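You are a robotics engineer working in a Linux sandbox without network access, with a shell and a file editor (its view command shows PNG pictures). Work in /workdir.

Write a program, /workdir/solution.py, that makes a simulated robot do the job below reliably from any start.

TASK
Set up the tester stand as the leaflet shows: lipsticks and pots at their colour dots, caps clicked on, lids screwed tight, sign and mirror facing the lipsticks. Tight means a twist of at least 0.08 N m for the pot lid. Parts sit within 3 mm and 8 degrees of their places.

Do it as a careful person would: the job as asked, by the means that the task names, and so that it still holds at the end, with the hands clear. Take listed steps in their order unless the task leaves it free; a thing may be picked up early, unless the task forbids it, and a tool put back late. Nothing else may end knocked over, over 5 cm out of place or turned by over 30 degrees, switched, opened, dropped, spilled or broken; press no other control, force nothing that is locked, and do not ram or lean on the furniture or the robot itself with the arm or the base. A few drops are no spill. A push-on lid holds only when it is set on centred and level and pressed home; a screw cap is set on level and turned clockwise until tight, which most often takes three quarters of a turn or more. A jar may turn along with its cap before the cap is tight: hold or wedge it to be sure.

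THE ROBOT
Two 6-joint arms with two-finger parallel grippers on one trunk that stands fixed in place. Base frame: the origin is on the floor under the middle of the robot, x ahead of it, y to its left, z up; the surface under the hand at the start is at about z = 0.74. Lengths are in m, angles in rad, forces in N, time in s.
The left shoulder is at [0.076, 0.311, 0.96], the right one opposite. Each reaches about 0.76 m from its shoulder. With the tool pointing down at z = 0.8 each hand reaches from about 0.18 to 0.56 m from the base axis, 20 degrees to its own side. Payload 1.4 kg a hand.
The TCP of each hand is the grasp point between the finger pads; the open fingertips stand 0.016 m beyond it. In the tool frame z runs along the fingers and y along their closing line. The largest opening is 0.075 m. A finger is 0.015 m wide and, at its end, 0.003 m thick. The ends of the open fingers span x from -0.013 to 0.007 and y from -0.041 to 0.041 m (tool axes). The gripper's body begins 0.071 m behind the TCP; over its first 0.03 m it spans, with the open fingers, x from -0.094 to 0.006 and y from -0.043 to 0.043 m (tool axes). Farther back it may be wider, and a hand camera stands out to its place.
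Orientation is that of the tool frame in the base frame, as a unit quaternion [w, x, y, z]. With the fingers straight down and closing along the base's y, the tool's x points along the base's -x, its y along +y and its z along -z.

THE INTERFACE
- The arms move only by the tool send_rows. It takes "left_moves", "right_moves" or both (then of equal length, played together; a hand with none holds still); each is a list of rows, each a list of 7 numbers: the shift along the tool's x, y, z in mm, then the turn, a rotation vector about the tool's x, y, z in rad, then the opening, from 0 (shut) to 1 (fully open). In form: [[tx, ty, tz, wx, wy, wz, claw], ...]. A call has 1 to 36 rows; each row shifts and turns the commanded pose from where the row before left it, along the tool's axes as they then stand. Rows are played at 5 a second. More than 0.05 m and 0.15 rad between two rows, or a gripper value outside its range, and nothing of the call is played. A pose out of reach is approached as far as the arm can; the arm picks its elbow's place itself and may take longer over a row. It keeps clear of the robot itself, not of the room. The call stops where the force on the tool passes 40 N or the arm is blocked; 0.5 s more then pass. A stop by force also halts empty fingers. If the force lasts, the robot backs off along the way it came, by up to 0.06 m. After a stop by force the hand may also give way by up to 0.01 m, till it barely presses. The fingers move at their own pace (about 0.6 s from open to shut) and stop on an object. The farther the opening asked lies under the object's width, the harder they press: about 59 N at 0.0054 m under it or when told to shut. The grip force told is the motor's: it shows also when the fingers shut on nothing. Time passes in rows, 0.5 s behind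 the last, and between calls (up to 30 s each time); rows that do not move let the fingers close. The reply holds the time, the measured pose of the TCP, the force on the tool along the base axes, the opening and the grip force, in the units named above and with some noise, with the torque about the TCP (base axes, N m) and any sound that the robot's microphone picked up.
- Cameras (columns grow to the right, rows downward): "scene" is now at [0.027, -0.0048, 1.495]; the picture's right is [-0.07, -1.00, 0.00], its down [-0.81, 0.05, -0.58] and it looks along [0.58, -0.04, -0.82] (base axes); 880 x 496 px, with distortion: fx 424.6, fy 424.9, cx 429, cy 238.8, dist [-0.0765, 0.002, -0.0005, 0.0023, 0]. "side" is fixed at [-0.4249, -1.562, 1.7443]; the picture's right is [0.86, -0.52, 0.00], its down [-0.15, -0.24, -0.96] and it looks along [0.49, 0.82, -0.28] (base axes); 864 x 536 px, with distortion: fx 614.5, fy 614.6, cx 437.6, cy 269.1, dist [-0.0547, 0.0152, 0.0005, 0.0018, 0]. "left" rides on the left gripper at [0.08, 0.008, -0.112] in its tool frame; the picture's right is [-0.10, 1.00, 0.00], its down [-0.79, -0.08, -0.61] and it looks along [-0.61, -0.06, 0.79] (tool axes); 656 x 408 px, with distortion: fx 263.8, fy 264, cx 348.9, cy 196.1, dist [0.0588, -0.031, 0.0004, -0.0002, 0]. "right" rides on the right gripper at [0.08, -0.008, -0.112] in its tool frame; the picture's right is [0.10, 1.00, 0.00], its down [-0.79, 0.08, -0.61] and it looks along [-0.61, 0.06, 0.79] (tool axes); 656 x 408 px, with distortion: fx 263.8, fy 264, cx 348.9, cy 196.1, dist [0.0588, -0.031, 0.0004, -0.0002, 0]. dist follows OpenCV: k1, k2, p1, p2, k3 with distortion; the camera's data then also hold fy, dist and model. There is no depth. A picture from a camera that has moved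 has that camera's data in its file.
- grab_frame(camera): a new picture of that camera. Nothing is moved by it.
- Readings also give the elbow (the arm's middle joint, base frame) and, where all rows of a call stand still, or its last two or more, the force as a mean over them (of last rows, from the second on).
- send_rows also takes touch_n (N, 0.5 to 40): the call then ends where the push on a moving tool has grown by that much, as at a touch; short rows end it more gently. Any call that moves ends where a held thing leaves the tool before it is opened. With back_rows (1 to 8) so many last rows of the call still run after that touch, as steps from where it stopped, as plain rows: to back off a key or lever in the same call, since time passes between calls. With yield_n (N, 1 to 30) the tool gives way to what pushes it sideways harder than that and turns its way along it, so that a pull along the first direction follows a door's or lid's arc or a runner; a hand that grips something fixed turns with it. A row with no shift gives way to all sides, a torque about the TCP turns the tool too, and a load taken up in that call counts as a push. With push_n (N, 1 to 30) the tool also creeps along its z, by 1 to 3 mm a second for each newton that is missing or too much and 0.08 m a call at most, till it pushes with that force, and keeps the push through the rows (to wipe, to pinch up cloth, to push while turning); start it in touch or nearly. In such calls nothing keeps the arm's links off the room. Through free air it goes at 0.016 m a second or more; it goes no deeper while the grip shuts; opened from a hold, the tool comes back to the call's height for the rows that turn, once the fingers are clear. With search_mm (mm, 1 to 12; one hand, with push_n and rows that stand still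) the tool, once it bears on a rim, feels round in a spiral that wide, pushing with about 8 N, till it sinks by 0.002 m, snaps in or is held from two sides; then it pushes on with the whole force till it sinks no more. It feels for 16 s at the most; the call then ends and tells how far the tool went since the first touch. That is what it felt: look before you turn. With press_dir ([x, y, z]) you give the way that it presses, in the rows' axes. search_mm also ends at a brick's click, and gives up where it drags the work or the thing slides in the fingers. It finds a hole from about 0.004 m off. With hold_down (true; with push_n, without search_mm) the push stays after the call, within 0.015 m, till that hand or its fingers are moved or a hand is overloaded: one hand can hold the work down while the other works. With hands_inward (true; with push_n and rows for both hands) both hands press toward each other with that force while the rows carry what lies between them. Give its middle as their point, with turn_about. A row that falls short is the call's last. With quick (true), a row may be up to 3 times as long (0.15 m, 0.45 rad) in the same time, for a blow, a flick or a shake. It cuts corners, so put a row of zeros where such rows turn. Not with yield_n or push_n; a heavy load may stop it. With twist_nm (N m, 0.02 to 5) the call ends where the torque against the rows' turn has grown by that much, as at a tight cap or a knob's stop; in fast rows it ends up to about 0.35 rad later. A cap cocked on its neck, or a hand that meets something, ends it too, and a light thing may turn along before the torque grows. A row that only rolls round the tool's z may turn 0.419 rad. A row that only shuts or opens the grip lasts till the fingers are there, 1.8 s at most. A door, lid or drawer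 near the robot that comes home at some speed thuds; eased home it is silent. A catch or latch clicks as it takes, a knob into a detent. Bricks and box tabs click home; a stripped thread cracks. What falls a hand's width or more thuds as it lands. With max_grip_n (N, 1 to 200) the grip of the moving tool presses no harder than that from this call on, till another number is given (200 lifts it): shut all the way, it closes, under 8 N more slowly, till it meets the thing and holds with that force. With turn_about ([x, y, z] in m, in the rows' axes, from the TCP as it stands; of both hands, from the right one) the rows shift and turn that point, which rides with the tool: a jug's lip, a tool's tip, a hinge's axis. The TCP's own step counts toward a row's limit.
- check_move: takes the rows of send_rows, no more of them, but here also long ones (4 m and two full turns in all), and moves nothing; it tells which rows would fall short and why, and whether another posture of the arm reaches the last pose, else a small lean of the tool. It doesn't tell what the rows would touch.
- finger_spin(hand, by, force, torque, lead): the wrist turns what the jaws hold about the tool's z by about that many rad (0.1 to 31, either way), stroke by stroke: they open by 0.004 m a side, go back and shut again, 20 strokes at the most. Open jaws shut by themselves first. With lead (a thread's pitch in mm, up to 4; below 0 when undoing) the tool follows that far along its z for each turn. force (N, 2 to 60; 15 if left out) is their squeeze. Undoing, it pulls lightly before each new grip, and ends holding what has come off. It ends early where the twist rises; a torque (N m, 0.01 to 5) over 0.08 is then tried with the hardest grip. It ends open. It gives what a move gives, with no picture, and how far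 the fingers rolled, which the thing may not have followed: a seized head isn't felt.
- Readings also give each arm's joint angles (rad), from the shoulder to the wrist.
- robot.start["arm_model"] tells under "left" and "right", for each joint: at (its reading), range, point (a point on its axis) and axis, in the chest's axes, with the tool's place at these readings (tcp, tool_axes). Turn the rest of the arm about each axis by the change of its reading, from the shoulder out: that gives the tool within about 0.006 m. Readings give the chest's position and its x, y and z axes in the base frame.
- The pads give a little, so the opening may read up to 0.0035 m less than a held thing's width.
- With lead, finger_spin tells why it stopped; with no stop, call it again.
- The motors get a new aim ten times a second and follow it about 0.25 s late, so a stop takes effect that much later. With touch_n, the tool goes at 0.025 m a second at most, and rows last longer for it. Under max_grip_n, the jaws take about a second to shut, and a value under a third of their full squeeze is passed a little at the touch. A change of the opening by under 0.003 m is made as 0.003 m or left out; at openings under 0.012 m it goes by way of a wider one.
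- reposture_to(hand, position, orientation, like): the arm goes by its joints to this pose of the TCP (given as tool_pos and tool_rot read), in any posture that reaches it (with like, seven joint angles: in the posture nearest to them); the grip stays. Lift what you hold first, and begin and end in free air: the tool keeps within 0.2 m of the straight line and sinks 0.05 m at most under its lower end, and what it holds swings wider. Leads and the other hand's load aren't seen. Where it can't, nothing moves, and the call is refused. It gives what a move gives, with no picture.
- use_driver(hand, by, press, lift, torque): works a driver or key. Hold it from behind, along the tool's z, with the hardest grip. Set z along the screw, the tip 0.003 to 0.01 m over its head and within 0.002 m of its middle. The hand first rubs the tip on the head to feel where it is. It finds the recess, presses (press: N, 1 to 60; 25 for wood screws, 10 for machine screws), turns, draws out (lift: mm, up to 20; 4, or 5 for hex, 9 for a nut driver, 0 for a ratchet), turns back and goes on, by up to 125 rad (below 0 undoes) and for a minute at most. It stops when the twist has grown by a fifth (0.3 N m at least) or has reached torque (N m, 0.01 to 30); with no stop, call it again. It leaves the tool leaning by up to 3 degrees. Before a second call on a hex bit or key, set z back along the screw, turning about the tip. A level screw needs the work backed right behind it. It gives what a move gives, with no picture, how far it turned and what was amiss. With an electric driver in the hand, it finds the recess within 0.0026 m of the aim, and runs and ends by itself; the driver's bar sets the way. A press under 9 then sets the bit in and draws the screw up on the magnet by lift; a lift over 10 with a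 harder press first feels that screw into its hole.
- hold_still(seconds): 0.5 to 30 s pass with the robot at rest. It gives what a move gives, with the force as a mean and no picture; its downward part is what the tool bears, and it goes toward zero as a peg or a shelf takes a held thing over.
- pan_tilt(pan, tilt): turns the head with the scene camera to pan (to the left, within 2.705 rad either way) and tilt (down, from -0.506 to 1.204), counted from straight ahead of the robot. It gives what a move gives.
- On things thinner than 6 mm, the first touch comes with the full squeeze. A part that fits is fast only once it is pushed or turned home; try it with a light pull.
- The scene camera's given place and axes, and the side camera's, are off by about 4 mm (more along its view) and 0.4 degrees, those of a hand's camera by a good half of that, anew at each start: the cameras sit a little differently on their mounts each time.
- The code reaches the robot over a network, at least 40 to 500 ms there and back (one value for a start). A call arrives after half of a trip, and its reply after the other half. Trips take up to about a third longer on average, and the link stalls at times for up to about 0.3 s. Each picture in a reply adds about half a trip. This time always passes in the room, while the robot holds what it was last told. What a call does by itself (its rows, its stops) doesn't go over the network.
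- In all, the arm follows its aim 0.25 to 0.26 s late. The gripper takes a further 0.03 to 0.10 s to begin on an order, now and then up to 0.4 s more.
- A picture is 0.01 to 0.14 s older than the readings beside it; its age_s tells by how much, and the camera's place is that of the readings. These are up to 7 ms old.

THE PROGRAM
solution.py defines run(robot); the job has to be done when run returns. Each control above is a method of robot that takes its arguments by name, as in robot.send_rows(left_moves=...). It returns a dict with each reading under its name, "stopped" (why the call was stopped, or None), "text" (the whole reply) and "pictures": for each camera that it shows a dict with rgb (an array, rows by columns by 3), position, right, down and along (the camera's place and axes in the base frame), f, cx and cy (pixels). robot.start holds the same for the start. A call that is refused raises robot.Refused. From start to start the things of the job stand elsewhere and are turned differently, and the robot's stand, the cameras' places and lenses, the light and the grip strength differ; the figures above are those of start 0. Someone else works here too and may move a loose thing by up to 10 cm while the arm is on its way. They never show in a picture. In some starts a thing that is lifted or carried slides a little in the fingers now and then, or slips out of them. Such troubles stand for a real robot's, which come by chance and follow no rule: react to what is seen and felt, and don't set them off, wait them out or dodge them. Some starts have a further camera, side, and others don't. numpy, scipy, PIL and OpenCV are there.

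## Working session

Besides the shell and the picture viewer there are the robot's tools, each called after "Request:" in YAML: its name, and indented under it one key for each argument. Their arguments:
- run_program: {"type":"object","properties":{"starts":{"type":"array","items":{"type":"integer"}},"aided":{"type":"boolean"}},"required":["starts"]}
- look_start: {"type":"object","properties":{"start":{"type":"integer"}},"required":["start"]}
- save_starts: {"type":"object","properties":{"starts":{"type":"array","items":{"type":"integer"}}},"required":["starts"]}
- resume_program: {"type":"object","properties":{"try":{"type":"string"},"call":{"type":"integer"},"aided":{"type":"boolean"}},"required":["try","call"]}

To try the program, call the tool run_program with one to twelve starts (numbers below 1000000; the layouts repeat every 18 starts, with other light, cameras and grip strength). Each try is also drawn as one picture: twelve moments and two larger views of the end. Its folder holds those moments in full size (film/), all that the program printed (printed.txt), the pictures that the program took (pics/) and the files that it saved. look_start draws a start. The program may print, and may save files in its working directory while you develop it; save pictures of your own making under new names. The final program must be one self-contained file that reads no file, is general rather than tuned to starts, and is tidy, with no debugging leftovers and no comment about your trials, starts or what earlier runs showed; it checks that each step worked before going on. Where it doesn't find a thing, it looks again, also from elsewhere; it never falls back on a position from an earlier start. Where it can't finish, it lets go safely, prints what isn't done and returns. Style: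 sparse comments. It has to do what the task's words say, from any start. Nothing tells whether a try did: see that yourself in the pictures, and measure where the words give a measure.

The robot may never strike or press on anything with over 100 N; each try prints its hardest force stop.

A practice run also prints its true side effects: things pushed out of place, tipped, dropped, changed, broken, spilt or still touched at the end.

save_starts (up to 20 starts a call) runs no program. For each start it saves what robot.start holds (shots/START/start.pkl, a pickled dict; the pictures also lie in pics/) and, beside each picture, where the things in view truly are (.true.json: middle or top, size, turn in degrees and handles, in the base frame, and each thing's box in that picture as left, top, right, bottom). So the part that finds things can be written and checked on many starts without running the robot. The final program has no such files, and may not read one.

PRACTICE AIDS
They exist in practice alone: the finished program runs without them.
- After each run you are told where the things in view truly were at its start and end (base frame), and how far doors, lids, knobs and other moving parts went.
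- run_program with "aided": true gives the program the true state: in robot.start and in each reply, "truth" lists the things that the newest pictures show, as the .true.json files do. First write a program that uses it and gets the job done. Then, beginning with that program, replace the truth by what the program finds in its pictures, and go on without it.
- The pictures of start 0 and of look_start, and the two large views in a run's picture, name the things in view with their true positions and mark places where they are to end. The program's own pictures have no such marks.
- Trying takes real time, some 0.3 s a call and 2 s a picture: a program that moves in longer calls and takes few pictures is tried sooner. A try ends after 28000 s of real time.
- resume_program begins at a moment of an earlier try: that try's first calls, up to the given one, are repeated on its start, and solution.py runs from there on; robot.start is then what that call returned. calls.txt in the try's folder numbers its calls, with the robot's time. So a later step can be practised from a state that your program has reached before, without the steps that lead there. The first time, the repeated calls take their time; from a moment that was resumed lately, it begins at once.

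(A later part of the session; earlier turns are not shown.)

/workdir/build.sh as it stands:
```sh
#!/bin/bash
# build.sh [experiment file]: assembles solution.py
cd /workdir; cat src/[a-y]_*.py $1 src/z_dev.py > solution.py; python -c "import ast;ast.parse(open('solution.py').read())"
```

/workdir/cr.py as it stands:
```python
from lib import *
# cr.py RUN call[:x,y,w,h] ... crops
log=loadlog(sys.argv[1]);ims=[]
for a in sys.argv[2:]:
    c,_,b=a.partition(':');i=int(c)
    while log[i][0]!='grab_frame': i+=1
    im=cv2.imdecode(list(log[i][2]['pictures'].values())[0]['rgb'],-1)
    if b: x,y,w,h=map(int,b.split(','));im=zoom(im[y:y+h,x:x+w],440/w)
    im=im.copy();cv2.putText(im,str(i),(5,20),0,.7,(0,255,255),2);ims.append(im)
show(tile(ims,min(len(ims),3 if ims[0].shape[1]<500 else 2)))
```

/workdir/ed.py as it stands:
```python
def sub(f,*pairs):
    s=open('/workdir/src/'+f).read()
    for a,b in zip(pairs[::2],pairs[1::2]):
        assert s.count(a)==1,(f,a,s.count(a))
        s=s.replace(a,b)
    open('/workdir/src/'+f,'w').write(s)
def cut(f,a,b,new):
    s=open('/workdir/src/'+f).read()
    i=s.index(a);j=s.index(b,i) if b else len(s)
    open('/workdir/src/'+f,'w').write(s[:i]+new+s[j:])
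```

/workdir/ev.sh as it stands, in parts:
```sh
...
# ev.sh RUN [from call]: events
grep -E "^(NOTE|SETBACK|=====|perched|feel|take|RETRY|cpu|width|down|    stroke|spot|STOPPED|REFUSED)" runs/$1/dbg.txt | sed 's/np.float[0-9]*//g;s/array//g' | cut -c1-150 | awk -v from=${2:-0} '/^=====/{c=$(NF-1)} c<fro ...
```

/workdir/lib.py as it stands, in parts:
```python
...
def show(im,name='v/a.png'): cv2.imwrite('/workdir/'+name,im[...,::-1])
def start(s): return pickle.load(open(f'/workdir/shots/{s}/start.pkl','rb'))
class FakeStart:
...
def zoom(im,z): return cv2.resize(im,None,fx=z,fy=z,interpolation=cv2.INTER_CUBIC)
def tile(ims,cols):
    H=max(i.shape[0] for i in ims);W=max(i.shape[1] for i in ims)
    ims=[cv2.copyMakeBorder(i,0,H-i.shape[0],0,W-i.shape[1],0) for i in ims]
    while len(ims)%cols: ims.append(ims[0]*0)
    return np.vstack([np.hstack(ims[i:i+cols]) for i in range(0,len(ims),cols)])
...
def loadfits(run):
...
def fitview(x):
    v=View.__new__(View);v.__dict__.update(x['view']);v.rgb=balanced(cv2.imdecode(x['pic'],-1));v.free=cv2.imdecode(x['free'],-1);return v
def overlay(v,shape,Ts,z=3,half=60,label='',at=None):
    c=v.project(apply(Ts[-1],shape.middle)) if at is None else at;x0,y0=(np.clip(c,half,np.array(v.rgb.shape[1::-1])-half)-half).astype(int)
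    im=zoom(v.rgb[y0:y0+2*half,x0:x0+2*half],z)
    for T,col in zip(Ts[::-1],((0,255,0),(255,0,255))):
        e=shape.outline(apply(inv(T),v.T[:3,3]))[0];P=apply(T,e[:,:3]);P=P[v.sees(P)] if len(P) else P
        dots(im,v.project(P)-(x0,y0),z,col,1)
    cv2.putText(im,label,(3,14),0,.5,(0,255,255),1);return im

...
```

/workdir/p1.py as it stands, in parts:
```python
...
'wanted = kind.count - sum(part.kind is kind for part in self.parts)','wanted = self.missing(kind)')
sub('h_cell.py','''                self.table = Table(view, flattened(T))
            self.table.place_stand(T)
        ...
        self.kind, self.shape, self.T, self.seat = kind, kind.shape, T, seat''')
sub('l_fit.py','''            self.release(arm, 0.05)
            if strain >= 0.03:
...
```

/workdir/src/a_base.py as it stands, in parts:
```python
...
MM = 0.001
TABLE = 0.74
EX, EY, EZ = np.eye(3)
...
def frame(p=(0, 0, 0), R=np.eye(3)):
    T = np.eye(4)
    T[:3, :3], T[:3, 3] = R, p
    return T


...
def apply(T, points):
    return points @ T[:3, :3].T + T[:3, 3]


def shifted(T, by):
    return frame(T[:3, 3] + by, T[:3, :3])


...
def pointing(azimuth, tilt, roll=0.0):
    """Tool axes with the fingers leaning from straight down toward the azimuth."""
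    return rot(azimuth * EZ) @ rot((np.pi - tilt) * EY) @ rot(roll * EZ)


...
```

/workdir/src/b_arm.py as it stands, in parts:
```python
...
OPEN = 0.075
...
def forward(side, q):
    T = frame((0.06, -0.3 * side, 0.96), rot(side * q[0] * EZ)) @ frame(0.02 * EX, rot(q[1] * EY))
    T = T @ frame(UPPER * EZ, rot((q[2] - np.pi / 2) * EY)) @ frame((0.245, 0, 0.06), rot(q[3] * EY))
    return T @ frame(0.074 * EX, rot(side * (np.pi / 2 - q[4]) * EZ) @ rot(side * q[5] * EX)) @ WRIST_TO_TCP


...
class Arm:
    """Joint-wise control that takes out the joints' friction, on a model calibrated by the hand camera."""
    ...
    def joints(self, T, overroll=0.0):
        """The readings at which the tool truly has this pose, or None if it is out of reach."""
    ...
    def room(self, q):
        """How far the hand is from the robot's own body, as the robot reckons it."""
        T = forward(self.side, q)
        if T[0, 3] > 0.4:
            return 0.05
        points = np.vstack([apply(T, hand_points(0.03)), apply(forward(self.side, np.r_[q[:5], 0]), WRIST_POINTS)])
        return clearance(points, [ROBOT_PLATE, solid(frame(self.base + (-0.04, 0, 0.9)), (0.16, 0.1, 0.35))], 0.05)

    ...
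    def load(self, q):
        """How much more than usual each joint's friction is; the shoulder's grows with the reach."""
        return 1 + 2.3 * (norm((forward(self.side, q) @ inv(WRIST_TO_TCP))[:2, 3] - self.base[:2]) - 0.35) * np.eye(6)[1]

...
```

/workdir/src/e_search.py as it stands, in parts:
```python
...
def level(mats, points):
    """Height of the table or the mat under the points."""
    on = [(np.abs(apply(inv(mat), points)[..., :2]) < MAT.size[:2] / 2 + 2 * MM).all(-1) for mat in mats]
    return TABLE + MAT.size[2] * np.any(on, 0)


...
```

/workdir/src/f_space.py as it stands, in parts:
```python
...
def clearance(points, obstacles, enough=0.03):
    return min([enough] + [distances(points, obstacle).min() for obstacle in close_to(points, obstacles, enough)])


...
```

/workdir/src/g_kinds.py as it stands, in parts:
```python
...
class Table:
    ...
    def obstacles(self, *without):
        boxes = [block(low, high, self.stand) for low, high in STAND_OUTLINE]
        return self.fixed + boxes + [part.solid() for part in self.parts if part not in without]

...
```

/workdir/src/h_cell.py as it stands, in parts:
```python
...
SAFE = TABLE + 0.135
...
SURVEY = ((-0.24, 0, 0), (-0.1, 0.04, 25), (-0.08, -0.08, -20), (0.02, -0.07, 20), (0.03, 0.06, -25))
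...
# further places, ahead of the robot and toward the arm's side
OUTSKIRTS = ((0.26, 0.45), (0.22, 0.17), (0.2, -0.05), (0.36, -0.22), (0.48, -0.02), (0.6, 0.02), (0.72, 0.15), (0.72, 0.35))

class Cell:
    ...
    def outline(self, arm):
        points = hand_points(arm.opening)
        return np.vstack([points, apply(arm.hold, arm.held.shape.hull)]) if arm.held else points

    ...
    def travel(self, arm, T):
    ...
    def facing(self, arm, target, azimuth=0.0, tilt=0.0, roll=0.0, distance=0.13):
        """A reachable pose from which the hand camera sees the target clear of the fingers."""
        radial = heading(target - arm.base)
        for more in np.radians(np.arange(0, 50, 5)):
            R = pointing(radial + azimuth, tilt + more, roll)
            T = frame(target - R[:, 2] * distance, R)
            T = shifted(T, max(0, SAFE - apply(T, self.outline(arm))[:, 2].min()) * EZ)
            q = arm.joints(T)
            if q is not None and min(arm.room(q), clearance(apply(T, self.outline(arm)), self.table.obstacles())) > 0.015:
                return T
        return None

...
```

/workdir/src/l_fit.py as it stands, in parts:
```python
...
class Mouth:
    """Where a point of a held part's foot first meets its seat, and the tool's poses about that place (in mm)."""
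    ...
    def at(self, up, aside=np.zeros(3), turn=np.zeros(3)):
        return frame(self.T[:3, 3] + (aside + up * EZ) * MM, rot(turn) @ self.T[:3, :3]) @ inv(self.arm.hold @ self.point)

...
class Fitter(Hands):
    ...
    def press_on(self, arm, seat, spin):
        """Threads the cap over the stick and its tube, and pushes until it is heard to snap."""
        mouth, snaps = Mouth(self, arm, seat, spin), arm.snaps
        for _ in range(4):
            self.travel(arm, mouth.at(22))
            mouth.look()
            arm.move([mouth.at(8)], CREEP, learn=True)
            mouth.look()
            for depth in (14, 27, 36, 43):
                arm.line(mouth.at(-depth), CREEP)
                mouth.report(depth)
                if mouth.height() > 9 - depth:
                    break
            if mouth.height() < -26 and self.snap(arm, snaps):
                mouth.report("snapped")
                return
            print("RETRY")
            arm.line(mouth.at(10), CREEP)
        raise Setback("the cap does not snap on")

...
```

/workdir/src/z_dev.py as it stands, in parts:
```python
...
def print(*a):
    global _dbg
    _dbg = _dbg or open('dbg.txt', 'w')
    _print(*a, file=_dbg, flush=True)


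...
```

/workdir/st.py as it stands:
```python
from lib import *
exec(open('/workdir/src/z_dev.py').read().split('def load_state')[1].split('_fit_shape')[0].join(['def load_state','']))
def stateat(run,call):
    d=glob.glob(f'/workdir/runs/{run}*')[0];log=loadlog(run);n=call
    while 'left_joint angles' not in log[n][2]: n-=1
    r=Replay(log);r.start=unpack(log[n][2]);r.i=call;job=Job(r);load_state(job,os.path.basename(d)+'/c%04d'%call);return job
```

```bash
cd /workdir && cat lib.py st.py cr.py | head -80; cat > t45.py <<'E'
import pickle,sys,numpy as np
from lib import *
np.set_printoptions(precision=3,suppress=True,linewidth=170)
for run,a,b in (('044_start38',603,612),('044_start41',766,775),('044_start42',759,769)):
    log=pickle.load(open(f'runs/{run}/log.pkl','rb'))
    print(run)
    for i in range(a,b):
        n,k,r=log[i]
        print(i,n,len(k.get('left_moves',[])),r.get('left_tool_pos'),r.get('left_joint angles'))
E
python t45.py
```

```text
import glob,pickle,time,sys,os,json
for _f in sorted(glob.glob('/workdir/src/[a-y]_*.py')): exec(compile(open(_f).read(),_f,'exec'))
np.set_printoptions(precision=4,suppress=True,linewidth=170)
def show(im,name='v/a.png'): cv2.imwrite('/workdir/'+name,im[...,::-1])
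def start(s): return pickle.load(open(f'/workdir/shots/{s}/start.pkl','rb'))
class FakeStart:
    def __init__(s,st): s.start=st
def dots(im,uv,z,col=(0,255,0),r=1):
    for u in uv.reshape(-1,2): cv2.circle(im,tuple(int(a) for a in ((u+.5)*z-.5).round()),r,col,-1)
def zoom(im,z): return cv2.resize(im,None,fx=z,fy=z,interpolation=cv2.INTER_CUBIC)
def tile(ims,cols):
    H=max(i.shape[0] for i in ims);W=max(i.shape[1] for i in ims)
    ims=[cv2.copyMakeBorder(i,0,H-i.shape[0],0,W-i.shape[1],0) for i in ims]
    while len(ims)%cols: ims.append(ims[0]*0)
    return np.vstack([np.hstack(ims[i:i+cols]) for i in range(0,len(ims),cols)])
def loadlog(run):
    return pickle.load(open(glob.glob(f'/workdir/runs/{run}*/log.pkl')[0],'rb'))
def unpack(r):
    r=dict(r);r['pictures']={c:{**p,'rgb':cv2.imdecode(p['rgb'],-1)} for c,p in r['pictures'].items()};return r
def commands(log,state=None):
    """yields index, hand, list of commanded joints per row, reading after"""
    cmd={};arms={h:Arm(FakeStart(log[0][2]),h) for h in ('left','right')}
    if state: cmd={h:forward(arms[h].side,v['command']) for h,v in pickle.load(open(state,'rb'))['arms'].items()}
    for i,(name,k,r) in enumerate(log):
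        if name=='reposture_to':
            cmd[k['hand']]=frame(k['position'],Rotation.from_quat(np.roll(k['orientation'],-1)).as_matrix());arms[k['hand']].read(r)
        if name=='send_rows':
            h='left' if 'left_moves' in k else 'right';a=arms[h];qs=[backward(a.side,cmd[h])];q0=a.q
            for row in k[h+'_moves']:
                cmd[h]=cmd[h]@twist(np.array(row[:6])*[1e-3,1e-3,1e-3,1,1,1]);qs.append(backward(a.side,cmd[h]))
            a.read(r);yield i,h,np.array(qs),q0,a.q,r
def loadviews(s=None):
    out=[]
    for d in pickle.load(open('/workdir/views.pkl','rb')):
        if s is not None and d['s']!=s: continue
        w=View.__new__(View);w.__dict__.update(d);w.rgb=cv2.imdecode(d['png'],-1);w.free=cv2.imdecode(d['free'],-1);del w.png;out.append(w)
    return out
def things(s): return json.load(open(f'/workdir/shots/{s}/pics/000_scene.true.json'))['things']
def truepose(t,h=None):
    h=h or t['size'][2];R=rot(np.radians(t['yaw'])*EZ)@rot(np.radians(t['tilt'])*EY)
    return frame(np.array(t['centre'])-R[:,2]*h/2,R)
def sceneview(s):
    """scene view with its pose corrected on the true boxes"""
    v=View(start(s)['pictures']['scene']);P=[];U=[]
    for t in things(s):
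        if 'box' in t and t['tilt']==0 and t['name'] in('tester lipstick','cream pot','swab cup','tester mirror','tester sign','tester stand'):
            C=np.array(list(itertools.product((-.5,.5),repeat=3)))*t['size']@rot(np.radians(t['yaw'])*EZ).T+t['centre'];P.append(C);b=t['box'];U.append([(b[0]+b[2])/2,(b[1]+b[3])/2])
    P=np.array(P);T0=v.T.copy()
    def res(x):
        v.T=T0@twist(x);u=v.project(P);return np.r_[((u.min(1)+u.max(1))/2-U).ravel(),x/([.012]*3+[.014]*3)]
    x,_=gauss_newton(res,np.zeros(6),3);res(x);return v
def loadsurvey(s):
    d=pickle.load(open(glob.glob(f'/workdir/runs/0[01][09]_start{s}/survey.pkl')[0],'rb'));out=[]
    for x in d['views']:
        w=View.__new__(View);w.__dict__.update(x);w.rgb=cv2.imdecode(x['png'],-1);w.free=cv2.imdecode(x['free'],-1);del w.png;out.append(w)
    d['views']=out
    try: X=pickle.load(open('/workdir/recal.pkl','rb'))
    except OSError: return d
    for h,vs in (('left',out[1:7]),('right',out[7:])):
        a=Arm(FakeStart(_st0()),h);a.tune(X[s,h])
        for v in vs: v.tool=a.model(v.q,v.drag);v.T=v.tool@a.mount
    return d
@functools.cache
def _st0(): return {k:v for k,v in start(0).items() if k!='pictures'}
class Replay:
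    """serves a recorded log again; calls must come in the same order"""
    class Refused(Exception): pass
    def __init__(s,log): s.log=log;s.i=0;s.start=unpack(log[0][2]);s.truth=None
    def __getattr__(s,name):
        def call(**k):
            if name=='reposture_to' and s.log[min(s.i+1,len(s.log)-1)][0]!=name: raise s.Refused('not in the log')
            s.i+=1
            while s.i<len(s.log) and s.log[s.i][0]=='reposture_to'!=name: s.i+=1
            if s.i>=len(s.log) or s.log[s.i][0]!=name: raise EOFError((s.i,name))
            r=unpack(s.log[s.i][2]);s.truth=r.get('truth',s.truth);return r
        return call
def handviews(log):
    """hand views of a log with joints and drag"""
    arms={h:Arm(FakeStart(log[0][2]),h) for h in ('left','right')};st={}
    for i,h,qs,q0,q1,r in commands(log): st[i]=(h,qs[-1],r)
044_start38
603 send_rows 1 [0.2938, 0.2863, 0.7582] [0.367, 0.344, 0.0, 2.527, 0.271, 1.744, -1.363]
604 send_rows 6 [0.2939, 0.2829, 0.7975] [0.38, 0.188, 0.0, 2.484, 0.469, 1.744, -1.346]
605 reposture_to 0 [0.2929, 0.2831, 0.7971] [0.38, 0.188, 0.0, 2.485, 0.471, 1.744, -1.346]
606 send_rows 8 [0.2955, 0.2729, 0.84] [0.628, 0.307, 0.0, 2.318, 0.742, 2.101, -1.019]
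607 grab_frame 0 None None
608 send_rows 15 [0.2556, 0.3257, 0.9084] [-0.169, -0.686, 0.0, 2.611, 0.777, 1.278, -1.297]
609 grab_frame 0 None None
610 send_rows 21 [0.2407, 0.3068, 0.8954] [0.054, -0.604, 0.0, 2.601, 0.714, 1.602, -0.262]
611 send_rows 15 [0.2343, 0.5311, 0.979] [-0.92, 0.059, 0.0, 1.752, 1.143, 1.557, -0.086]
044_start41
766 send_rows 1 [0.2968, 0.2887, 0.7604] [0.218, 0.284, 0.0, 2.525, 0.304, 1.55, -1.485]
767 send_rows 6 [0.2972, 0.2889, 0.7996] [0.216, 0.134, 0.0, 2.477, 0.504, 1.55, -1.487]
768 reposture_to 0 [0.2967, 0.2886, 0.7993] [0.218, 0.134, 0.0, 2.477, 0.504, 1.55, -1.487]
769 send_rows 10 [0.294, 0.2742, 0.8396] [0.613, 0.316, 0.0, 2.299, 0.768, 2.079, -1.012]
770 grab_frame 0 None None
771 send_rows 15 [0.2639, 0.3207, 0.9092] [-0.159, -0.646, 0.0, 2.595, 0.745, 1.255, -1.262]
772 grab_frame 0 None None
773 send_rows 19 [0.2447, 0.3027, 0.8943] [0.044, -0.567, 0.0, 2.583, 0.703, 1.571, -0.251]
774 send_rows 15 [0.2416, 0.5205, 0.9732] [-0.895, 0.087, 0.0, 1.747, 1.166, 1.538, -0.038]
044_start42
759 send_rows 1 [0.3093, 0.2918, 0.762] [0.23, 0.349, 0.0, 2.428, 0.393, 1.602, -1.508]
760 send_rows 6 [0.3099, 0.2924, 0.8021] [0.227, 0.211, 0.0, 2.379, 0.579, 1.602, -1.508]
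761 reposture_to 0 [0.3094, 0.2926, 0.802] [0.227, 0.211, 0.0, 2.379, 0.581, 1.6, -1.508]
762 send_rows 11 [0.3144, 0.2761, 0.8459] [0.595, 0.393, 0.0, 2.208, 0.826, 2.147, -1.063]
763 grab_frame 0 None None
764 send_rows 16 [0.2739, 0.3215, 0.9004] [-0.101, -0.536, 0.0, 2.569, 0.705, 1.323, -1.243]
765 grab_frame 0 None None
766 send_rows 19 [0.258, 0.3005, 0.8885] [0.115, -0.438, 0.0, 2.541, 0.661, 1.682, -0.112]
767 reposture_to 0 [0.2587, 0.3012, 0.8888] [0.115, -0.438, 0.0, 2.539, 0.66, 1.688, -0.108]
768 send_rows 15 [0.2439, 0.5127, 0.9668] [-0.834, 0.131, 0.0, 1.728, 1.206, 1.604, -0.024]
```

```bash
cd /workdir && cat > t45.py <<'E'
from lib import *
a=Arm(FakeStart(start(0)),'left')
for q in ([0.054,-0.604,2.601,0.714,1.602,-0.262],[-0.169,-0.686,2.611,0.777,1.278,-1.297],[0.115,-0.438,2.541,0.661,1.682,-0.112],[-0.101,-0.536,2.569,0.705,1.323,-1.243]):
    q=np.array(q);print(a.room(q),a.room(np.r_[q[:5],0]),forward(-1,q)[:3,3])
E
python t45.py; cat cr.py; cat t43.py
```

```text
-0.012336214532052345 -0.013816107569441391 [0.2401 0.3069 0.8949]
0.04616229441415968 -0.026236310432626885 [0.2555 0.3258 0.9084]
0.009001227268186099 0.008985857348104767 [0.2583 0.3006 0.8884]
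0.05 -0.0037594961328788062 [0.2735 0.3212 0.9001]
from lib import *
# cr.py RUN call[:x,y,w,h] ... crops
log=loadlog(sys.argv[1]);ims=[]
for a in sys.argv[2:]:
    c,_,b=a.partition(':');i=int(c)
    while log[i][0]!='grab_frame': i+=1
    im=cv2.imdecode(list(log[i][2]['pictures'].values())[0]['rgb'],-1)
    if b: x,y,w,h=map(int,b.split(','));im=zoom(im[y:y+h,x:x+w],440/w)
    im=im.copy();cv2.putText(im,str(i),(5,20),0,.7,(0,255,255),2);ims.append(im)
show(tile(ims,min(len(ims),3 if ims[0].shape[1]<500 else 2)))
from lib import *
F=[x for x in loadfits('043_start9') if 95<x['call']<112];ims=[]
for x in F:
    v=fitview(x);im=overlay(v,x['shape'],[x['T0'],x['T']],3,80,str(x['call']))
    print(x['call'],x['T'][:3,3],x['T'][:3,2],v.tool[:3,3],v.tool[:3,2],v.tool[:3,0],v.project(apply(v.tool,np.array([0,0,.01]))),v.project(apply(x['T'],.025*EZ)),v.q)
    ims.append(im)
show(tile(ims,2))
```

```bash
cd /workdir && cat > t43.py <<'E'
from lib import *
F=[x for x in loadfits(sys.argv[1]) if int(sys.argv[2])<x['call']<int(sys.argv[3])];ims=[]
for x in F:
    v=fitview(x);im=overlay(v,x['shape'],[x['T0'],x['T']],4,55,str(x['call'])+x['who'])
    ims.append(im)
show(tile(ims,3))
E
python t43.py 044_start36 630 660; sed -n 80,140p lib.py
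```

```text
    for i,h,qs,q0,q1,r in commands(log): st[i]=(h,qs[-1],r)
    for i,(name,k,r) in enumerate(log):
        if i in st: a=arms[st[i][0]];a.read(r);a.command=st[i][1]
        if name=='grab_frame' and k['camera'] in arms:
            a=arms[k['camera']];a.robot=type('R',(),{'grab_frame':lambda s,camera,r=r:unpack(r)})();yield i,a
def loadfits(run):
    d=glob.glob(f'/workdir/runs/{run}*')[0];log=pickle.load(open(d+'/log.pkl','rb'));out=[]
    with open(d+'/fits.pkl','rb') as f:
        while True:
            try: x=pickle.load(f)
            except EOFError: break
            i=x['call']
            while not(log[i][0]=='grab_frame'): i-=1
            x['pic']=list(log[i][2]['pictures'].values())[0]['rgb'];x['shape']=[k for k in KINDS if k.name==x['name']][0].shape;out.append(x)
    return out
def fitview(x):
    v=View.__new__(View);v.__dict__.update(x['view']);v.rgb=balanced(cv2.imdecode(x['pic'],-1));v.free=cv2.imdecode(x['free'],-1);return v
def overlay(v,shape,Ts,z=3,half=60,label='',at=None):
    c=v.project(apply(Ts[-1],shape.middle)) if at is None else at;x0,y0=(np.clip(c,half,np.array(v.rgb.shape[1::-1])-half)-half).astype(int)
    im=zoom(v.rgb[y0:y0+2*half,x0:x0+2*half],z)
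    for T,col in zip(Ts[::-1],((0,255,0),(255,0,255))):
        e=shape.outline(apply(inv(T),v.T[:3,3]))[0];P=apply(T,e[:,:3]);P=P[v.sees(P)] if len(P) else P
        dots(im,v.project(P)-(x0,y0),z,col,1)
    cv2.putText(im,label,(3,14),0,.5,(0,255,255),1);return im

def stateof(run):
    l=open(glob.glob(f'/workdir/runs/{run}*/dbg.txt')[0]).readline().split()
    return l[1] if l[0]=='LOADED' else None
```

View /workdir/v/a.png

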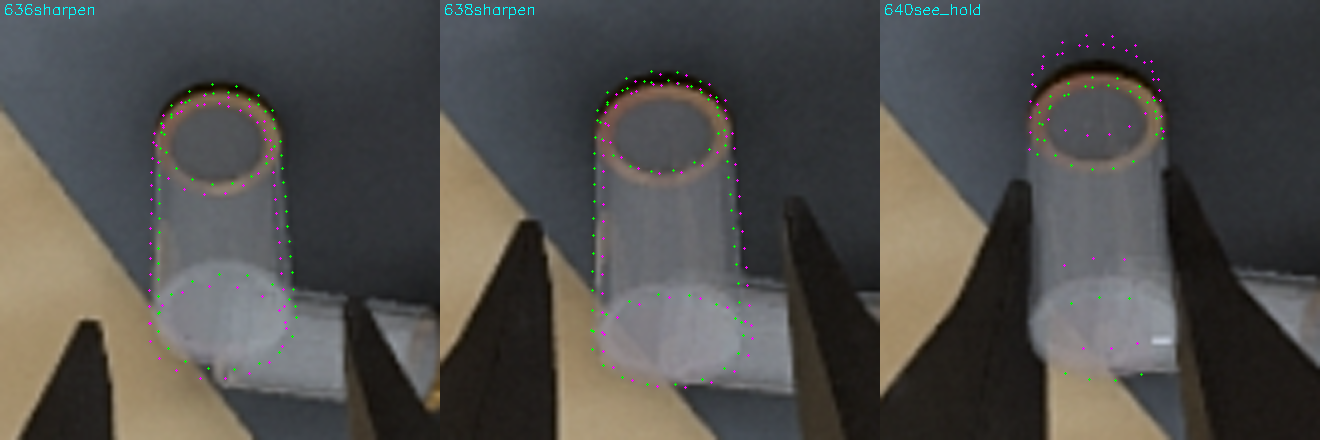

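```bash
cd /workdir && for s in 36 37 38 39 40 41 42 43 44; do awk -v s=$s '/^=====/{k=$2" "$3} /^RETRY/{print s,k,"|",p} {p=$0}' runs/044_start$s/dbg.txt | cut -c1-120; done; grep -h -A1 "^width 0.01[89]" runs/044_start*/dbg.txt | grep ^hold | awk '{print $2,$3,$4}' | tr '\n' ';' | cut -c1-2500
```

```text
36 green pot |     shoved [-12.9  -9.8  -0.7] [ 59. -43.   6.] [0.7 1.  7.5] 0.0352
36 cap left |     14 [ 4.4 -7.7 -4. ] [-28. -18.  -3.] [-1.  -0.1 11. ] 0.0185
36 cap left |     14 [ 5.9 -7.4 -3.6] [-21. -20.  -2.] [-0.3 -0.1 11.9] 0.0185
36 cap left |     14 [ 5.4 -6.8 -3.6] [-22. -15.   2.] [0.8 1.2 9.2] 0.0185
36 cap left |     14 [ 4.8 -7.4 -3.7] [-28. -22.  -2.] [-0.4  0.   9.2] 0.0185
36 cap left |     14 [ 4.5 -7.8 -3.6] [-27. -19.  -6.] [0.1 0.6 9.2] 0.0185
36 cap left |     14 [ 5.2 -7.7 -3.6] [-28. -20.  -3.] [-0.9  0.5  8.4] 0.0185
36 cap left |     36 [  0.5  -1.1 -23.5] [-6. -7. -5.] [ 3.2 -5.3 12.2] 0.0191
36 cap left |     36 [  1.2  -1.1 -22.3] [-5. -2.  6.] [ 2.8 -3.8 11.5] 0.0189
37 lid right |     turned [-5.7  1.8 -0.1] [  16.   -4. 2704.] [3.7 3.2 4. ] 0.0343
37 cap left |     36 [  0.9  -1.3 -21.3] [-5. -7. -8.] [ 2.6 -5.1 12.7] 0.0192
37 cap left |     36 [ -0.3  -5.2 -21.7] [-22.  -4.   2.] [ 1.2 -1.4  9.8] 0.0194
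37 sign left |     home [ 0.9 -1.8 -0.7] [-21.  -9.   2.] [ 0.4  2.1 10.9] 0.0033
38 cap left |     36 [ -1.5  -2.2 -21.6] [-10.   5.  -0.] [ 3.1 -0.8 10.9] 0.0189
39 cap left |     36 [  0.6   0.1 -23.5] [ 1. -0.  4.] [ 1.8 -0.8 12.4] 0.0195
39 cap left |     36 [  0.4  -0.8 -20.2] [-4. -3.  1.] [ 3.6 -2.5 12.1] 0.0191
39 cap left |     36 [  0.7   0.2 -21.8] [-2. -2. -4.] [ 3.3 -4.9 12.8] 0.0185
40 yellow pot |     end [ 2.8 -0.6 -4.8] [ 2. -8. -5.] [-4.8 -5.3  4.3] 0.0365
40 cap left |     36 [  0.3  -0.3 -21.6] [ 2. -2. -4.] [ 0.2 -0.5  9.9] 0.0194
41 cap left |     36 [  0.7  -0.  -20.3] [ 2. -5. -2.] [ 2.7 -4.6 13.2] 0.0195
41 sign left |     home [ 1.3 -3.8 -4.8] [-24.  -8.   0.] [ 0.3  2.2 10. ] 0.0032
41 sign left |     home [ 0.9  1.9 -5. ] [ -5. -12.   1.] [ 1.2  1.8 11.3] 0.0035
42 lid right |     turned [-1.   2.9 -1.3] [  -3.  -11. 2704.] [1.9 2.4 3.3] 0.0335
42 brown lipstick |     end [ 2.1 -3.1 -2.5] [-18. -14.   2.] [-3.4  7.2  4.5] 0.0178
42 brown lipstick |     end [ 1.7 -2.5 -2.6] [-10. -11.   2.] [-3.3  7.5  4. ] 0.0178
42 brown lipstick |     shoved [ 2.  -4.3  0.5] [-99. -62.  -2.] [-0.7  0.2  6.4] 0.0178
42 sign left |     shoved [-2.6 -4.2 -2.3] [-73.  -1.  -1.] [-3.2  1.7  5.3] 0.0034
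43 blue pot |     end [ 3.1  1.4 -2.7] [21. -2. -7.] [-3.6 -5.3  7.1] 0.0353
43 red lipstick |     end [ 1.5 -1.6 -1.2] [ -1. -15.  -1.] [-3.5  3.7 10.6] 0.0177
43 brown lipstick |     end [ 0.3 -2.9 -1.9] [-18. -10.  -9.] [-4.8  8.7  4.3] 0.018
43 cap left |     36 [  0.8  -0.9 -20.4] [-2. -2. -7.] [ 1.9 -3.6 13.4] 0.0183
44 blue pot |     end [ 2.1  2.4 -2.4] [24. -0. -8.] [-4.2 -3.1  5.9] 0.0355
44 blue pot |     end [ 1.8 -1.6 -3. ] [-6. -5.  4.] [3.8 2.3 4.5] 0.0355
44 blue pot |     end [ 2.2  4.7 -2.8] [28. -0. -8.] [-3.7 -2.7  6.2] 0.0355
44 brown lipstick |     end [-0.  -3.4 -2.2] [-14. -10.  -4.] [-5.   8.2  4. ] 0.0179
44 cap left |     36 [ -0.4  -3.  -22. ] [-12.  -2.   4.] [ 2.8 -1.8 11.6] 0.0186
0.38 [-3.5 0.;0.47 [-0.7 -0.;0.36 [-1.3 0.1;0.43 [-1.9 0.;0.42 [-7.7 -0.;0.37 [-0. 0.;0.19 [ 0.7;0.49 [-3. -0.;0.31 [ 0.7;0.48 [-2. 0.;0.21 [-2. 0.;0.33 [-3.5 -0.;0.5 [-1. -0.;0.67 [-0.9 0.;0.36 [ 0.8;0.43 [-3. -0.;0.33 [-2.4 0.;0.07 [-3.2 -0.;0.68 [-2. -0.;0.11 [-0. -0.;0.38 [-2. 0.;0.41 [-2.6 -0.;0.2 [ 5.;0.4 [-1. -0.;0.57 [-0. 0.;0.44 [-3. -0.;0.23 [ 3.5;0.34 [-3. -0.;0.15 [ 0.8;0.22 [ 5.6;0.41 [-2. -0.;0.44 [-5.1 0.;0.3 [-2.8 -0.;0.54 [ 0.;0.77 [-0. -0.;0.64 [-0.9 0.;0.42 [-1. -0.;0.15 [-4.2 -0.;0.53 [ 0.;0.24 [ 1.4;0.46 [-1. 0.;0.3 [ 0.;0.22 [-0.7 -0.;0.49 [-1. 0.;0.27 [-0. -0.;0.37 [-0. -0.;0.46 [-2. 0.;0.4 [-1. 0.;0.42 [-1.4 -0.;0.47 [-1. 0.;0.67 [-2.8 0.;0.31 [-6.1 0.;0.47 [ 0.;0.53 [-1.7 0.;0.15 [-1.5 -0.;0.5 [-1. -0.;0.23 [-0. -0.;0.45 [-0. -0.;0.41 [ 0.1;0.68 [-0. 0.;0.39 [ 0.8;0.33 [-1. 0.;0.17 [ 3.5;0.48 [-2. 0.;0.21 [ 0.;0.24 [ 3.5;0.49 [-2. -0.;0.38 [-4.6 0.;0.44 [-2. -0.;0.14 [ 5.6;0.49 [-2. 0.;0.31 [-3.7 0.;0.38 [-3.2 0.;0.55 [-2.8 -0.;0.25 [ 4.9;0.14 [ 0.7;0.51 [-1. -0.;0.65 [ 0.;0.27 [-2.1 0.;0.42 [-2. 0.;0.12 [-1.4 0.;0.48 [-0. -0.;0.3 [-1.5 -0.;0.35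 [-2. -0.;0.39 [-1. 0.;0.34 [-2.1 0.;0.42 [-2.9 0.;0.43 [-0.9 -0.;0.28 [-0.7 0.;0.4 [-3. 0.;0.71 [ 1.;0.16 [ 0.;0.37 [-2. -0.;0.27 [ 0.7;0.39 [-2. -0.;0.51 [ 4.2;0.36 [-1. 0.;0.42 [-1.8 0.;0.41 [-1.7 0.;0.37 [ 2.4;0.38 [-1. -0.;0.41 [-0.9 -0.;0.56 [ 1.6;0.29 [-1. 0.;-0.04 [ 0.;0.36 [-1. -0.;0.29 [ 0.;0.17 [ 1.4;0.28 [-1. -0.;0.58 [ 0.9;0.11 [ 0.7;0.29 [ 1.;0.48 [-2.3 -0.;0.56 [-2.1 0.;0.44 [-0. 0.;0.53 [-0. 0.;0.51 [-1.9 -0.;0.69 [ 4.3;0.29 [ 0.8;0.43 [-0. 0.;0.24 [-5. -0.;0.41 [-0. 0.;
```

```bash
cd /workdir && grep -n -B12 -A22 "SETBACK no cap" runs/044_start37/dbg.txt | sed 's/np.float[0-9]*//g;s/array//g' | cut -c1-150; grep -n -B22 -A25 "SETBACK no swab" runs/044_start44/dbg.txt | sed 's/np.float[0-9]*//g;s/array//g' | cut -c1-150; grep found runs/044_start44/dbg.txt | head -20
```

```text
451-    36 [  0.9  -1.3 -21.3] [-5. -7. -8.] [ 2.6 -5.1 12.7] 0.0192
452-RETRY
453-stand 0.72 [ 0.4 -0.5 -0.1  0.1 -0.2 -1.9]
454-stand 0.68 [ 0.2  0.4 -0.2 -0.2 -0.1  1.8]
455-    14 [  0.2  -1.1 -14.7] [-4. -1. -7.] [-0.4  0.1  2.2] 0.0192
456-    27 [  0.3  -1.  -27.2] [-4. -1. -7.] [ 0.2 -1.5  1.8] 0.0192
457-    36 [  0.5  -0.8 -35.7] [-6. -2. -7.] [-0.7  0.3  3. ] 0.0192
458-    43 [  0.8  -1.4 -37.8] [-7. -3. -7.] [-0.7 -0.1  4.8] 0.0192
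459-    pushed 10 [ 0.6  0.6 12.8]
460-SOUND 863 heard: snap
461-    pushed 16 [ 2.  -2.6 18.7]
462-    snapped [ -0.9  -0.1 -40.3] [-4.  3. -7.] [ 2.  -2.6 18.7] 0.0188
463:SETBACK no cap is in sight and in reach call 866
464-stand 0.85 [-0.3 -0.1  0.  -1.2  0.  -2.4]
465-stand 0.66 [-0.3 -0.7 -0.2 -0.6 -0.5 -0.6]
466-stand 0.79 [ 0.5  0.4 -0.3  0.2  1.1  1.8]
467-stand 0.56 [-0.4  0.5  0.2  0.2 -0.8 -1. ]
468-found sign 0.54 [0.6479 0.1956 0.796 ] [0. 0. 1.] False
469-found cap 0.52 [0.603 0.286 0.756] [-1.  -0.1  0. ] False
470-STATE c0902 call 902 1818.8
471-===== cap left call 902 1818.8
472-spot 1 cap 0.68 0.68 [0. 2. 0.] 0
473-take cap 4.27 False lean -50.0 skew 0.45 0.037 0.028
474-sharpen 0.5 1.0 [ 1.     -1.      0.3785]
475-sharpen 0.48 0.81 [-1.     -1.     -1.2286]
476-miss [-2.1 -2.6 -0.4 -0.7 -8.7 -3.5]
477-sharpen 0.51 0.97 [0.     1.     0.2511]
478-sharpen 0.49 0.84 [0. 0. 0.]
479-miss [-3.6 -1.1  0.6  2.1 -4.4 -5.9]
480-width 0.0187 12.8
481-hold 0.15 [ 0.8  0.  -0.6  0.  -0.   0. ]
482-down [ 0.9  3.3  3.4 -3.3 -9.4 11. ]
483-===== cap left call 922 1852.8
484-spot 1 cap 0.46 0.44 [ 0. -2.  0.] 0
485-take cap 2.97 False lean -45.0 skew 0.0 0.034 0.028
193-sharpen 0.65 1.0 [-2.3034  0.4438  0.0064]
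194-sharpen 0.54 1.0 [ 0.9112 -0.6535  0.0758]
195-miss [-1.1  0.6  0.7 -0.3  0.7  5.2]
196-width 0.0339 16.8
197-hold 0.48 [ 0.8  0.  -0.  -0.   0.1  0. ]
198-hold 0.47 [-1.5 -0.  -0.  -0.  -0.4  0. ]
199-stand 0.65 [ 0.6  0.1 -0.  -0.6 -5.3  3.2]
200-hold 0.43 [ 1.  -0.   0.   0.   0.2 -0. ]
201-stand 0.66 [-0.3 -0.2 -0.2 -1.5 -4.7 -0.9]
202-    hover [ 2.4 -0.5  3.4] [ 1. -4.  2.] [ 0.5 -0.8  1.6] 0.0339
203-    down [ 1.7 -0.5 -0.8] [ 4. -7. -1.] [-0.3 -1.3  6.5] 0.0339
204-    turned [ 0.2 -0.3 -5.9] [  -8.   -0. 2696.] [3.4 2.7 1.5] 0.0339
205-stand 0.66 [-0.1 -0.3 -0.1 -0.8 -3.7  2.1]
206-    gripped [ 1.2 -0.2 -3.8] [-1. -2. -4.] [1.5 1.3 3.9] 0.0339
207-    stroke 3.75 16 8 0.0339
208-stand 0.67 [ 0.   0.3  0.2 -0.1 -4.4  1.1]
209-    gripped [ 0.1  0.5 -3.9] [ 2. -3. -4.] [0.3 0.1 2.5] 0.0336
210-       3.0 21 0.17 [-0.9 -0.2 -4.8]
211-       3.1 22 0.18 [-0.8  0.1 -4.9]
212-       3.2 49 0.56 [-1.   0.2 -5. ]
213-    stroke 3.2 14 49 0.0336
214-STATE c0456 call 456 825.2
215:SETBACK no swab cup is in sight and in reach call 456
216-stand 0.89 [-0.5 -0.3 -0.5  0.7 -1.8  0.3]
217-stand 0.78 [ 0.2  0.5 -0.  -0.5 -0.8  0.6]
218-stand 0.88 [ 0.2 -0.1 -0.2  0.9 -0.5 -0.3]
219-stand 0.91 [ 0.4 -0.2  0.   0.2 -1.3  0.2]
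220-found mirror 0.53 [ 0.6466 -0.4179  0.796 ] [0. 0. 1.] False
221-found swab cup 0.59 [ 0.738  -0.347   0.7565] [1. 0. 0.] False
222-STATE c0490 call 490 920.4
223:SETBACK no swab cup is in sight and in reach call 490
224-===== mirror right call 490 920.4
225-spot plate 0.4 [ 0.    -0.001  0.   ]
226-take mirror 2.65 True lean 0.0 skew 0.4188790204786391 0.026 0.08700000000000001
227-sharpen 0.44 0.85 [-0.1574 -0.226  -0.0089]
228-sharpen 0.43 0.83 [0.1428 0.7418 0.0732]
229-miss [-2.8  0.8  0.9 -2.4  3.9 11. ]
230-sharpen 0.42 0.83 [ 0.3883  0.5466 -0.0788]
231-sharpen 0.38 0.83 [-0.2945 -0.2712 -0.0152]
232-miss [ -2.8   6.4   5.4 -20.8  -7.2  -9.6]
233-pinch 0.0045 [-0.0141 -0.0008  0.0074] [ 2.2 -0.1  2.3]
234-drawn [-0.0207  0.0008  0.0209] 0.0038 [ 4.5 -0.5 -3.4]
235-width 0.0029 57.7
236-stand 0.8 [ 0.9 -0.4  0.1 -0.5 -0.3 -0.7]
237-held plate 0.84
238-plate 1.0 [  2.    0.1   0.1  -0.7 -36.6   4.5]
239-stand 0.81 [-1.3  1.4 -0.2 -0.3 -0.7 -0.6]
240-    hover [1.6 2.9 8.3] [ 132. -220.   -4.] [-0.7 -0.4  1.3] 0.0029
241-    touch [ 1.3  2.7 -6.9] [ 130. -219.   -2.] [ 0.4 -0.5  2.4] 0.0029
242-    shoved [ 0.8  3.  -6.9] [ 136. -221.   -2.] [5.5 3.4 0. ] 0.0029
243-    shoved [ 0.4  5.9 -9.2] [ 145. -120.    3.] [-5.6 -3.7 -1.5] 0.0029
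244-    shoved [ -0.2   6.5 -12. ] [154. -10.   0.] [-5.2 -3.7 -2. ] 0.0029
245-    shoved [ -0.3   5.7 -11.8] [149.  -7.   4.] [-4.1 -2.5 -1.2] 0.0029
246-    end [  0.9  -0.8 -13.2] [140. -12.   3.] [4.3 4.2 0.6] 0.0029
247-    end [ -0.8  -6.7 -14.2] [57. -0. -8.] [-4.7 -5.4  0. ] 0.0029
248-    end [ -1.   -5.6 -16.3] [-12.   7.  -7.] [-5.1 -4.7 -1.3] 0.0029
found sign 0.55 [0.653 0.189 0.796] [0. 0. 1.] False
found red lipstick 0.57 [0.548 0.155 0.78 ] [0. 0. 1.] False
found pink lipstick 0.47 [0.493  0.048  0.7605] [ 0.38 -0.85  0.36] False
found purple lipstick 0.56 [0.526 0.216 0.78 ] [0. 0. 1.] False
found orange lipstick 0.57 [0.284 0.229 0.774] [0. 0. 1.] False
found brown lipstick 0.48 [0.498 0.166 0.78 ] [0. 0. 1.] False
found cap 0.82 [0.596 0.23  0.756] [0.81 0.58 0.  ] False
found cap 0.72 [0.587  0.272  0.7675] [0. 0. 1.] False
found cap 0.65 [0.587  0.164  0.7675] [0. 0. 1.] False
found cap 0.62 [0.525  0.11   0.7675] [0. 0. 1.] False
found cap 0.6 [0.604 0.058 0.75 ] [-0.87 -0.5   0.  ] False
found mirror 0.52 [ 0.6486 -0.4179  0.796 ] [0. 0. 1.] False
found green pot 0.65 [ 0.466  -0.441   0.7638] [0. 0. 1.] False
found yellow pot 0.58 [ 0.468  -0.292   0.7638] [0. 0. 1.] False
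found blue pot 0.63 [ 0.454  -0.357   0.7638] [0. 0. 1.] False
found swab cup 0.55 [ 0.738  -0.345   0.7565] [1. 0. 0.] False
found lid 0.62 [ 0.549  -0.443   0.7527] [0. 0. 1.] False
found lid 0.6 [ 0.557  -0.382   0.7527] [0. 0. 1.] False
found lid 0.46 [ 0.612  -0.295   0.7527] [0. 0. 1.] False
found mirror 0.53 [ 0.6466 -0.4179  0.796 ] [0. 0. 1.] False
```

```bash
cd /workdir && cat > t46.py <<'E'
from lib import *
im=cv2.imread('start0/pics/000_scene.png')[...,::-1]
st=start(0);im=st['pictures']['scene']['rgb']
show(zoom(im[0:330,220:720],2.6))
E
python t46.py
```

```text
(no output)
```

View /workdir/v/a.png

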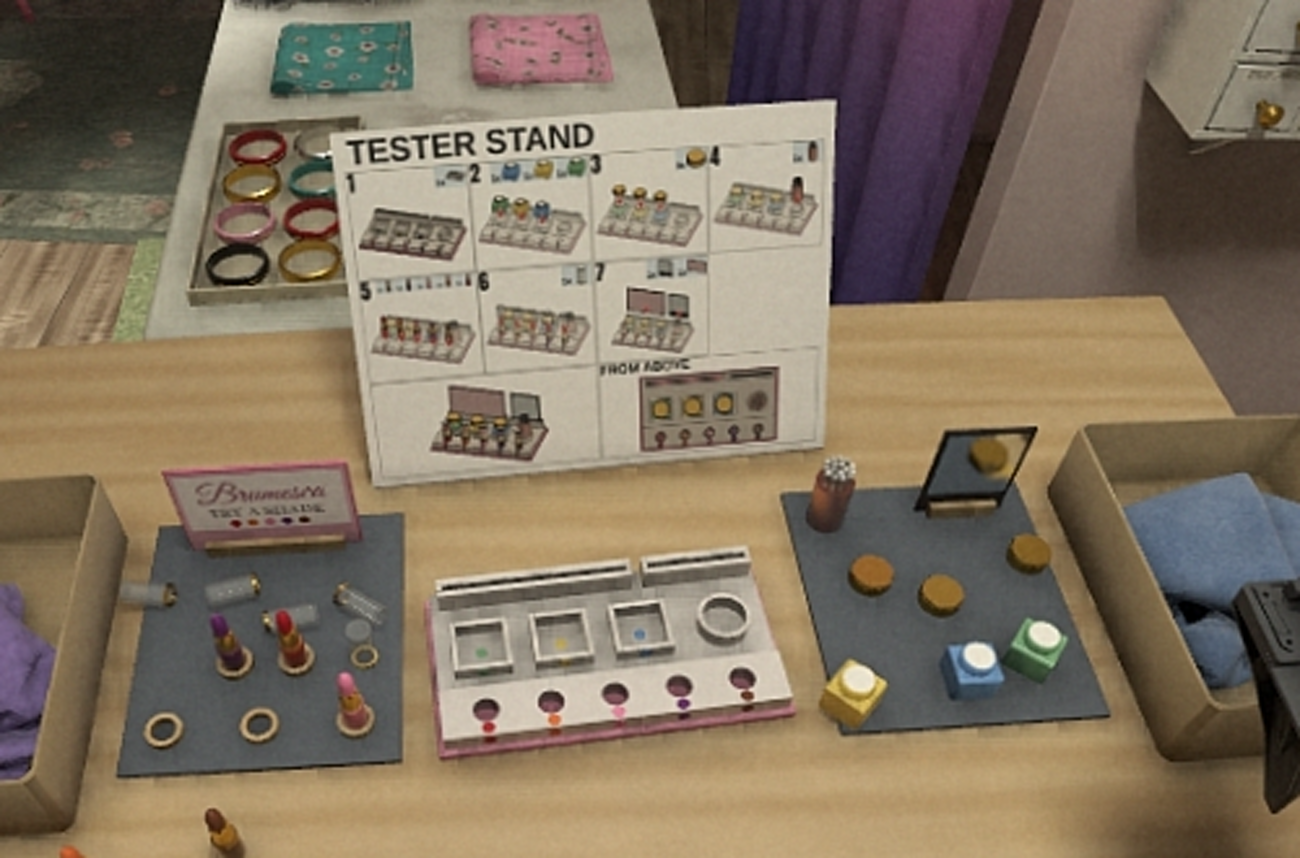

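```bash
cd /workdir && cat > t47.py <<'E'
from ed import *
sub('h_cell.py', '''        for more in np.radians(np.arange(0, 50, 5)):
            R = pointing(radial + azimuth, tilt + more, roll)
            T = frame(target - R[:, 2] * distance, R)
            T = shifted(T, max(0, SAFE - apply(T, self.outline(arm))[:, 2].min()) * EZ)
            q = arm.joints(T)
            if q is not None and min(arm.room(q), clearance(apply(T, self.outline(arm)), self.table.obstacles())) > 0.015:
                return T
''', '''        for more in np.radians([*range(0, 50, 5), *range(-5, -35, -5)]):
            R = pointing(radial + azimuth, tilt + more, roll)
            T = frame(target - R[:, 2] * distance, R)
            T = shifted(T, max(0, SAFE - apply(T, self.outline(arm))[:, 2].min()) * EZ)
            q = arm.joints(T)
            if q is not None and min(arm.room(q), arm.room(np.r_[q[:5], 0]),
                                     clearance(apply(T, self.outline(arm)), self.table.obstacles())) > 0.015:
                return T
''')
sub('l_fit.py', '''        mouth, snaps = Mouth(self, arm, seat, spin), arm.snaps
        for _ in range(4):
            self.travel(arm, mouth.at(22))
''', '''        mouth, snaps, seen = Mouth(self, arm, seat, spin), arm.snaps, arm.hold
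        doubt = arm.level[:, 0] * np.copysign(MM, (arm.grasped - seen)[:3, 3] @ arm.level[:, 0])
        for shift in (0, 0, 2, -2, 0):
            arm.hold = shifted(seen, shift * doubt)
            self.travel(arm, mouth.at(22))
''')
E
python t47.py; cat > t48.py <<'E'
from lib import *
from st import *
E
cat st.py; ls runs/044_start38/*.state | head -3
```

```text
from lib import *
exec(open('/workdir/src/z_dev.py').read().split('def load_state')[1].split('_fit_shape')[0].join(['def load_state','']))
def stateat(run,call):
    d=glob.glob(f'/workdir/runs/{run}*')[0];log=loadlog(run);n=call
    while 'left_joint angles' not in log[n][2]: n-=1
    r=Replay(log);r.start=unpack(log[n][2]);r.i=call;job=Job(r);load_state(job,os.path.basename(d)+'/c%04d'%call);return job
runs/044_start38/c0098.state
runs/044_start38/c0174.state
runs/044_start38/c0386.state
```

```bash
cd /workdir && cat > t48.py <<'E'
from st import *
job=stateat('044_start38',174)
for arm in job.arms.values():
  arm.opening=OPEN
  x,y=job.table.mats[arm.side>0][:2,3]
  S=[(x+a,y-o*arm.side,az) for a,o,az in SURVEY]+[(x,-y*arm.side,0) for x,y in OUTSKIRTS]
  for roll in (0,.8,-.8):
    out=[]
    for k,(x,y,az) in enumerate(S):
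        T=job.facing(arm,np.array([x,y,TABLE+.01]),np.radians(az)*arm.side,roll=roll*(-1)**k,distance=.15)
        out.append(None if T is None else int(np.degrees(np.arccos(-T[2,2]))*np.sign(T[:2,2]@(T[:2,3]-arm.base[:2]))))
    print(arm.name,roll,out)
E
python t48.py
```

```text
LOADED /workdir/runs/044_start38/c0174.state 0.026336030986287718
left 0 [0, 0, 4, 15, 15, 0, 0, None, 20, 10, 20, 29, 29]
left 0.8 [0, 0, 4, 15, 15, 0, -9, None, 20, 10, 20, 29, 29]
left -0.8 [0, 0, 0, 15, 10, 0, 0, None, 20, 10, 20, 29, 29]
right 0 [0, 0, 0, 10, 15, 0, 0, None, 25, 10, 25, 35, 29]
right 0.8 [0, 0, 0, 10, 10, 0, 0, None, 20, 10, 20, 29, 29]
right -0.8 [0, 0, 0, 10, 15, 0, -9, None, 20, 10, 20, 29, 29]
```

```bash
cd /workdir && sed -i 's/(0.2, -0.05), (0.36/(0.26, -0.03), (0.36/' src/h_cell.py && python t48.py && ./build.sh && rm -rf old/v45 && cp -r src old/v45 && df -h . | tail -1
```

```text
LOADED /workdir/runs/044_start38/c0174.state 0.026336030986287718
left 0 [0, 0, 4, 15, 15, 0, 0, 0, 20, 10, 20, 29, 29]
left 0.8 [0, 0, 4, 15, 15, 0, -9, 0, 20, 10, 20, 29, 29]
left -0.8 [0, 0, 0, 15, 10, 0, 0, 0, 20, 10, 20, 29, 29]
right 0 [0, 0, 0, 10, 15, 0, 0, 0, 25, 10, 25, 35, 29]
right 0.8 [0, 0, 0, 10, 10, 0, 0, 0, 20, 10, 20, 29, 29]
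right -0.8 [0, 0, 0, 10, 15, 0, -9, 0, 20, 10, 20, 29, 29]
/dev/vda        252G   15G   67G  18% /
```

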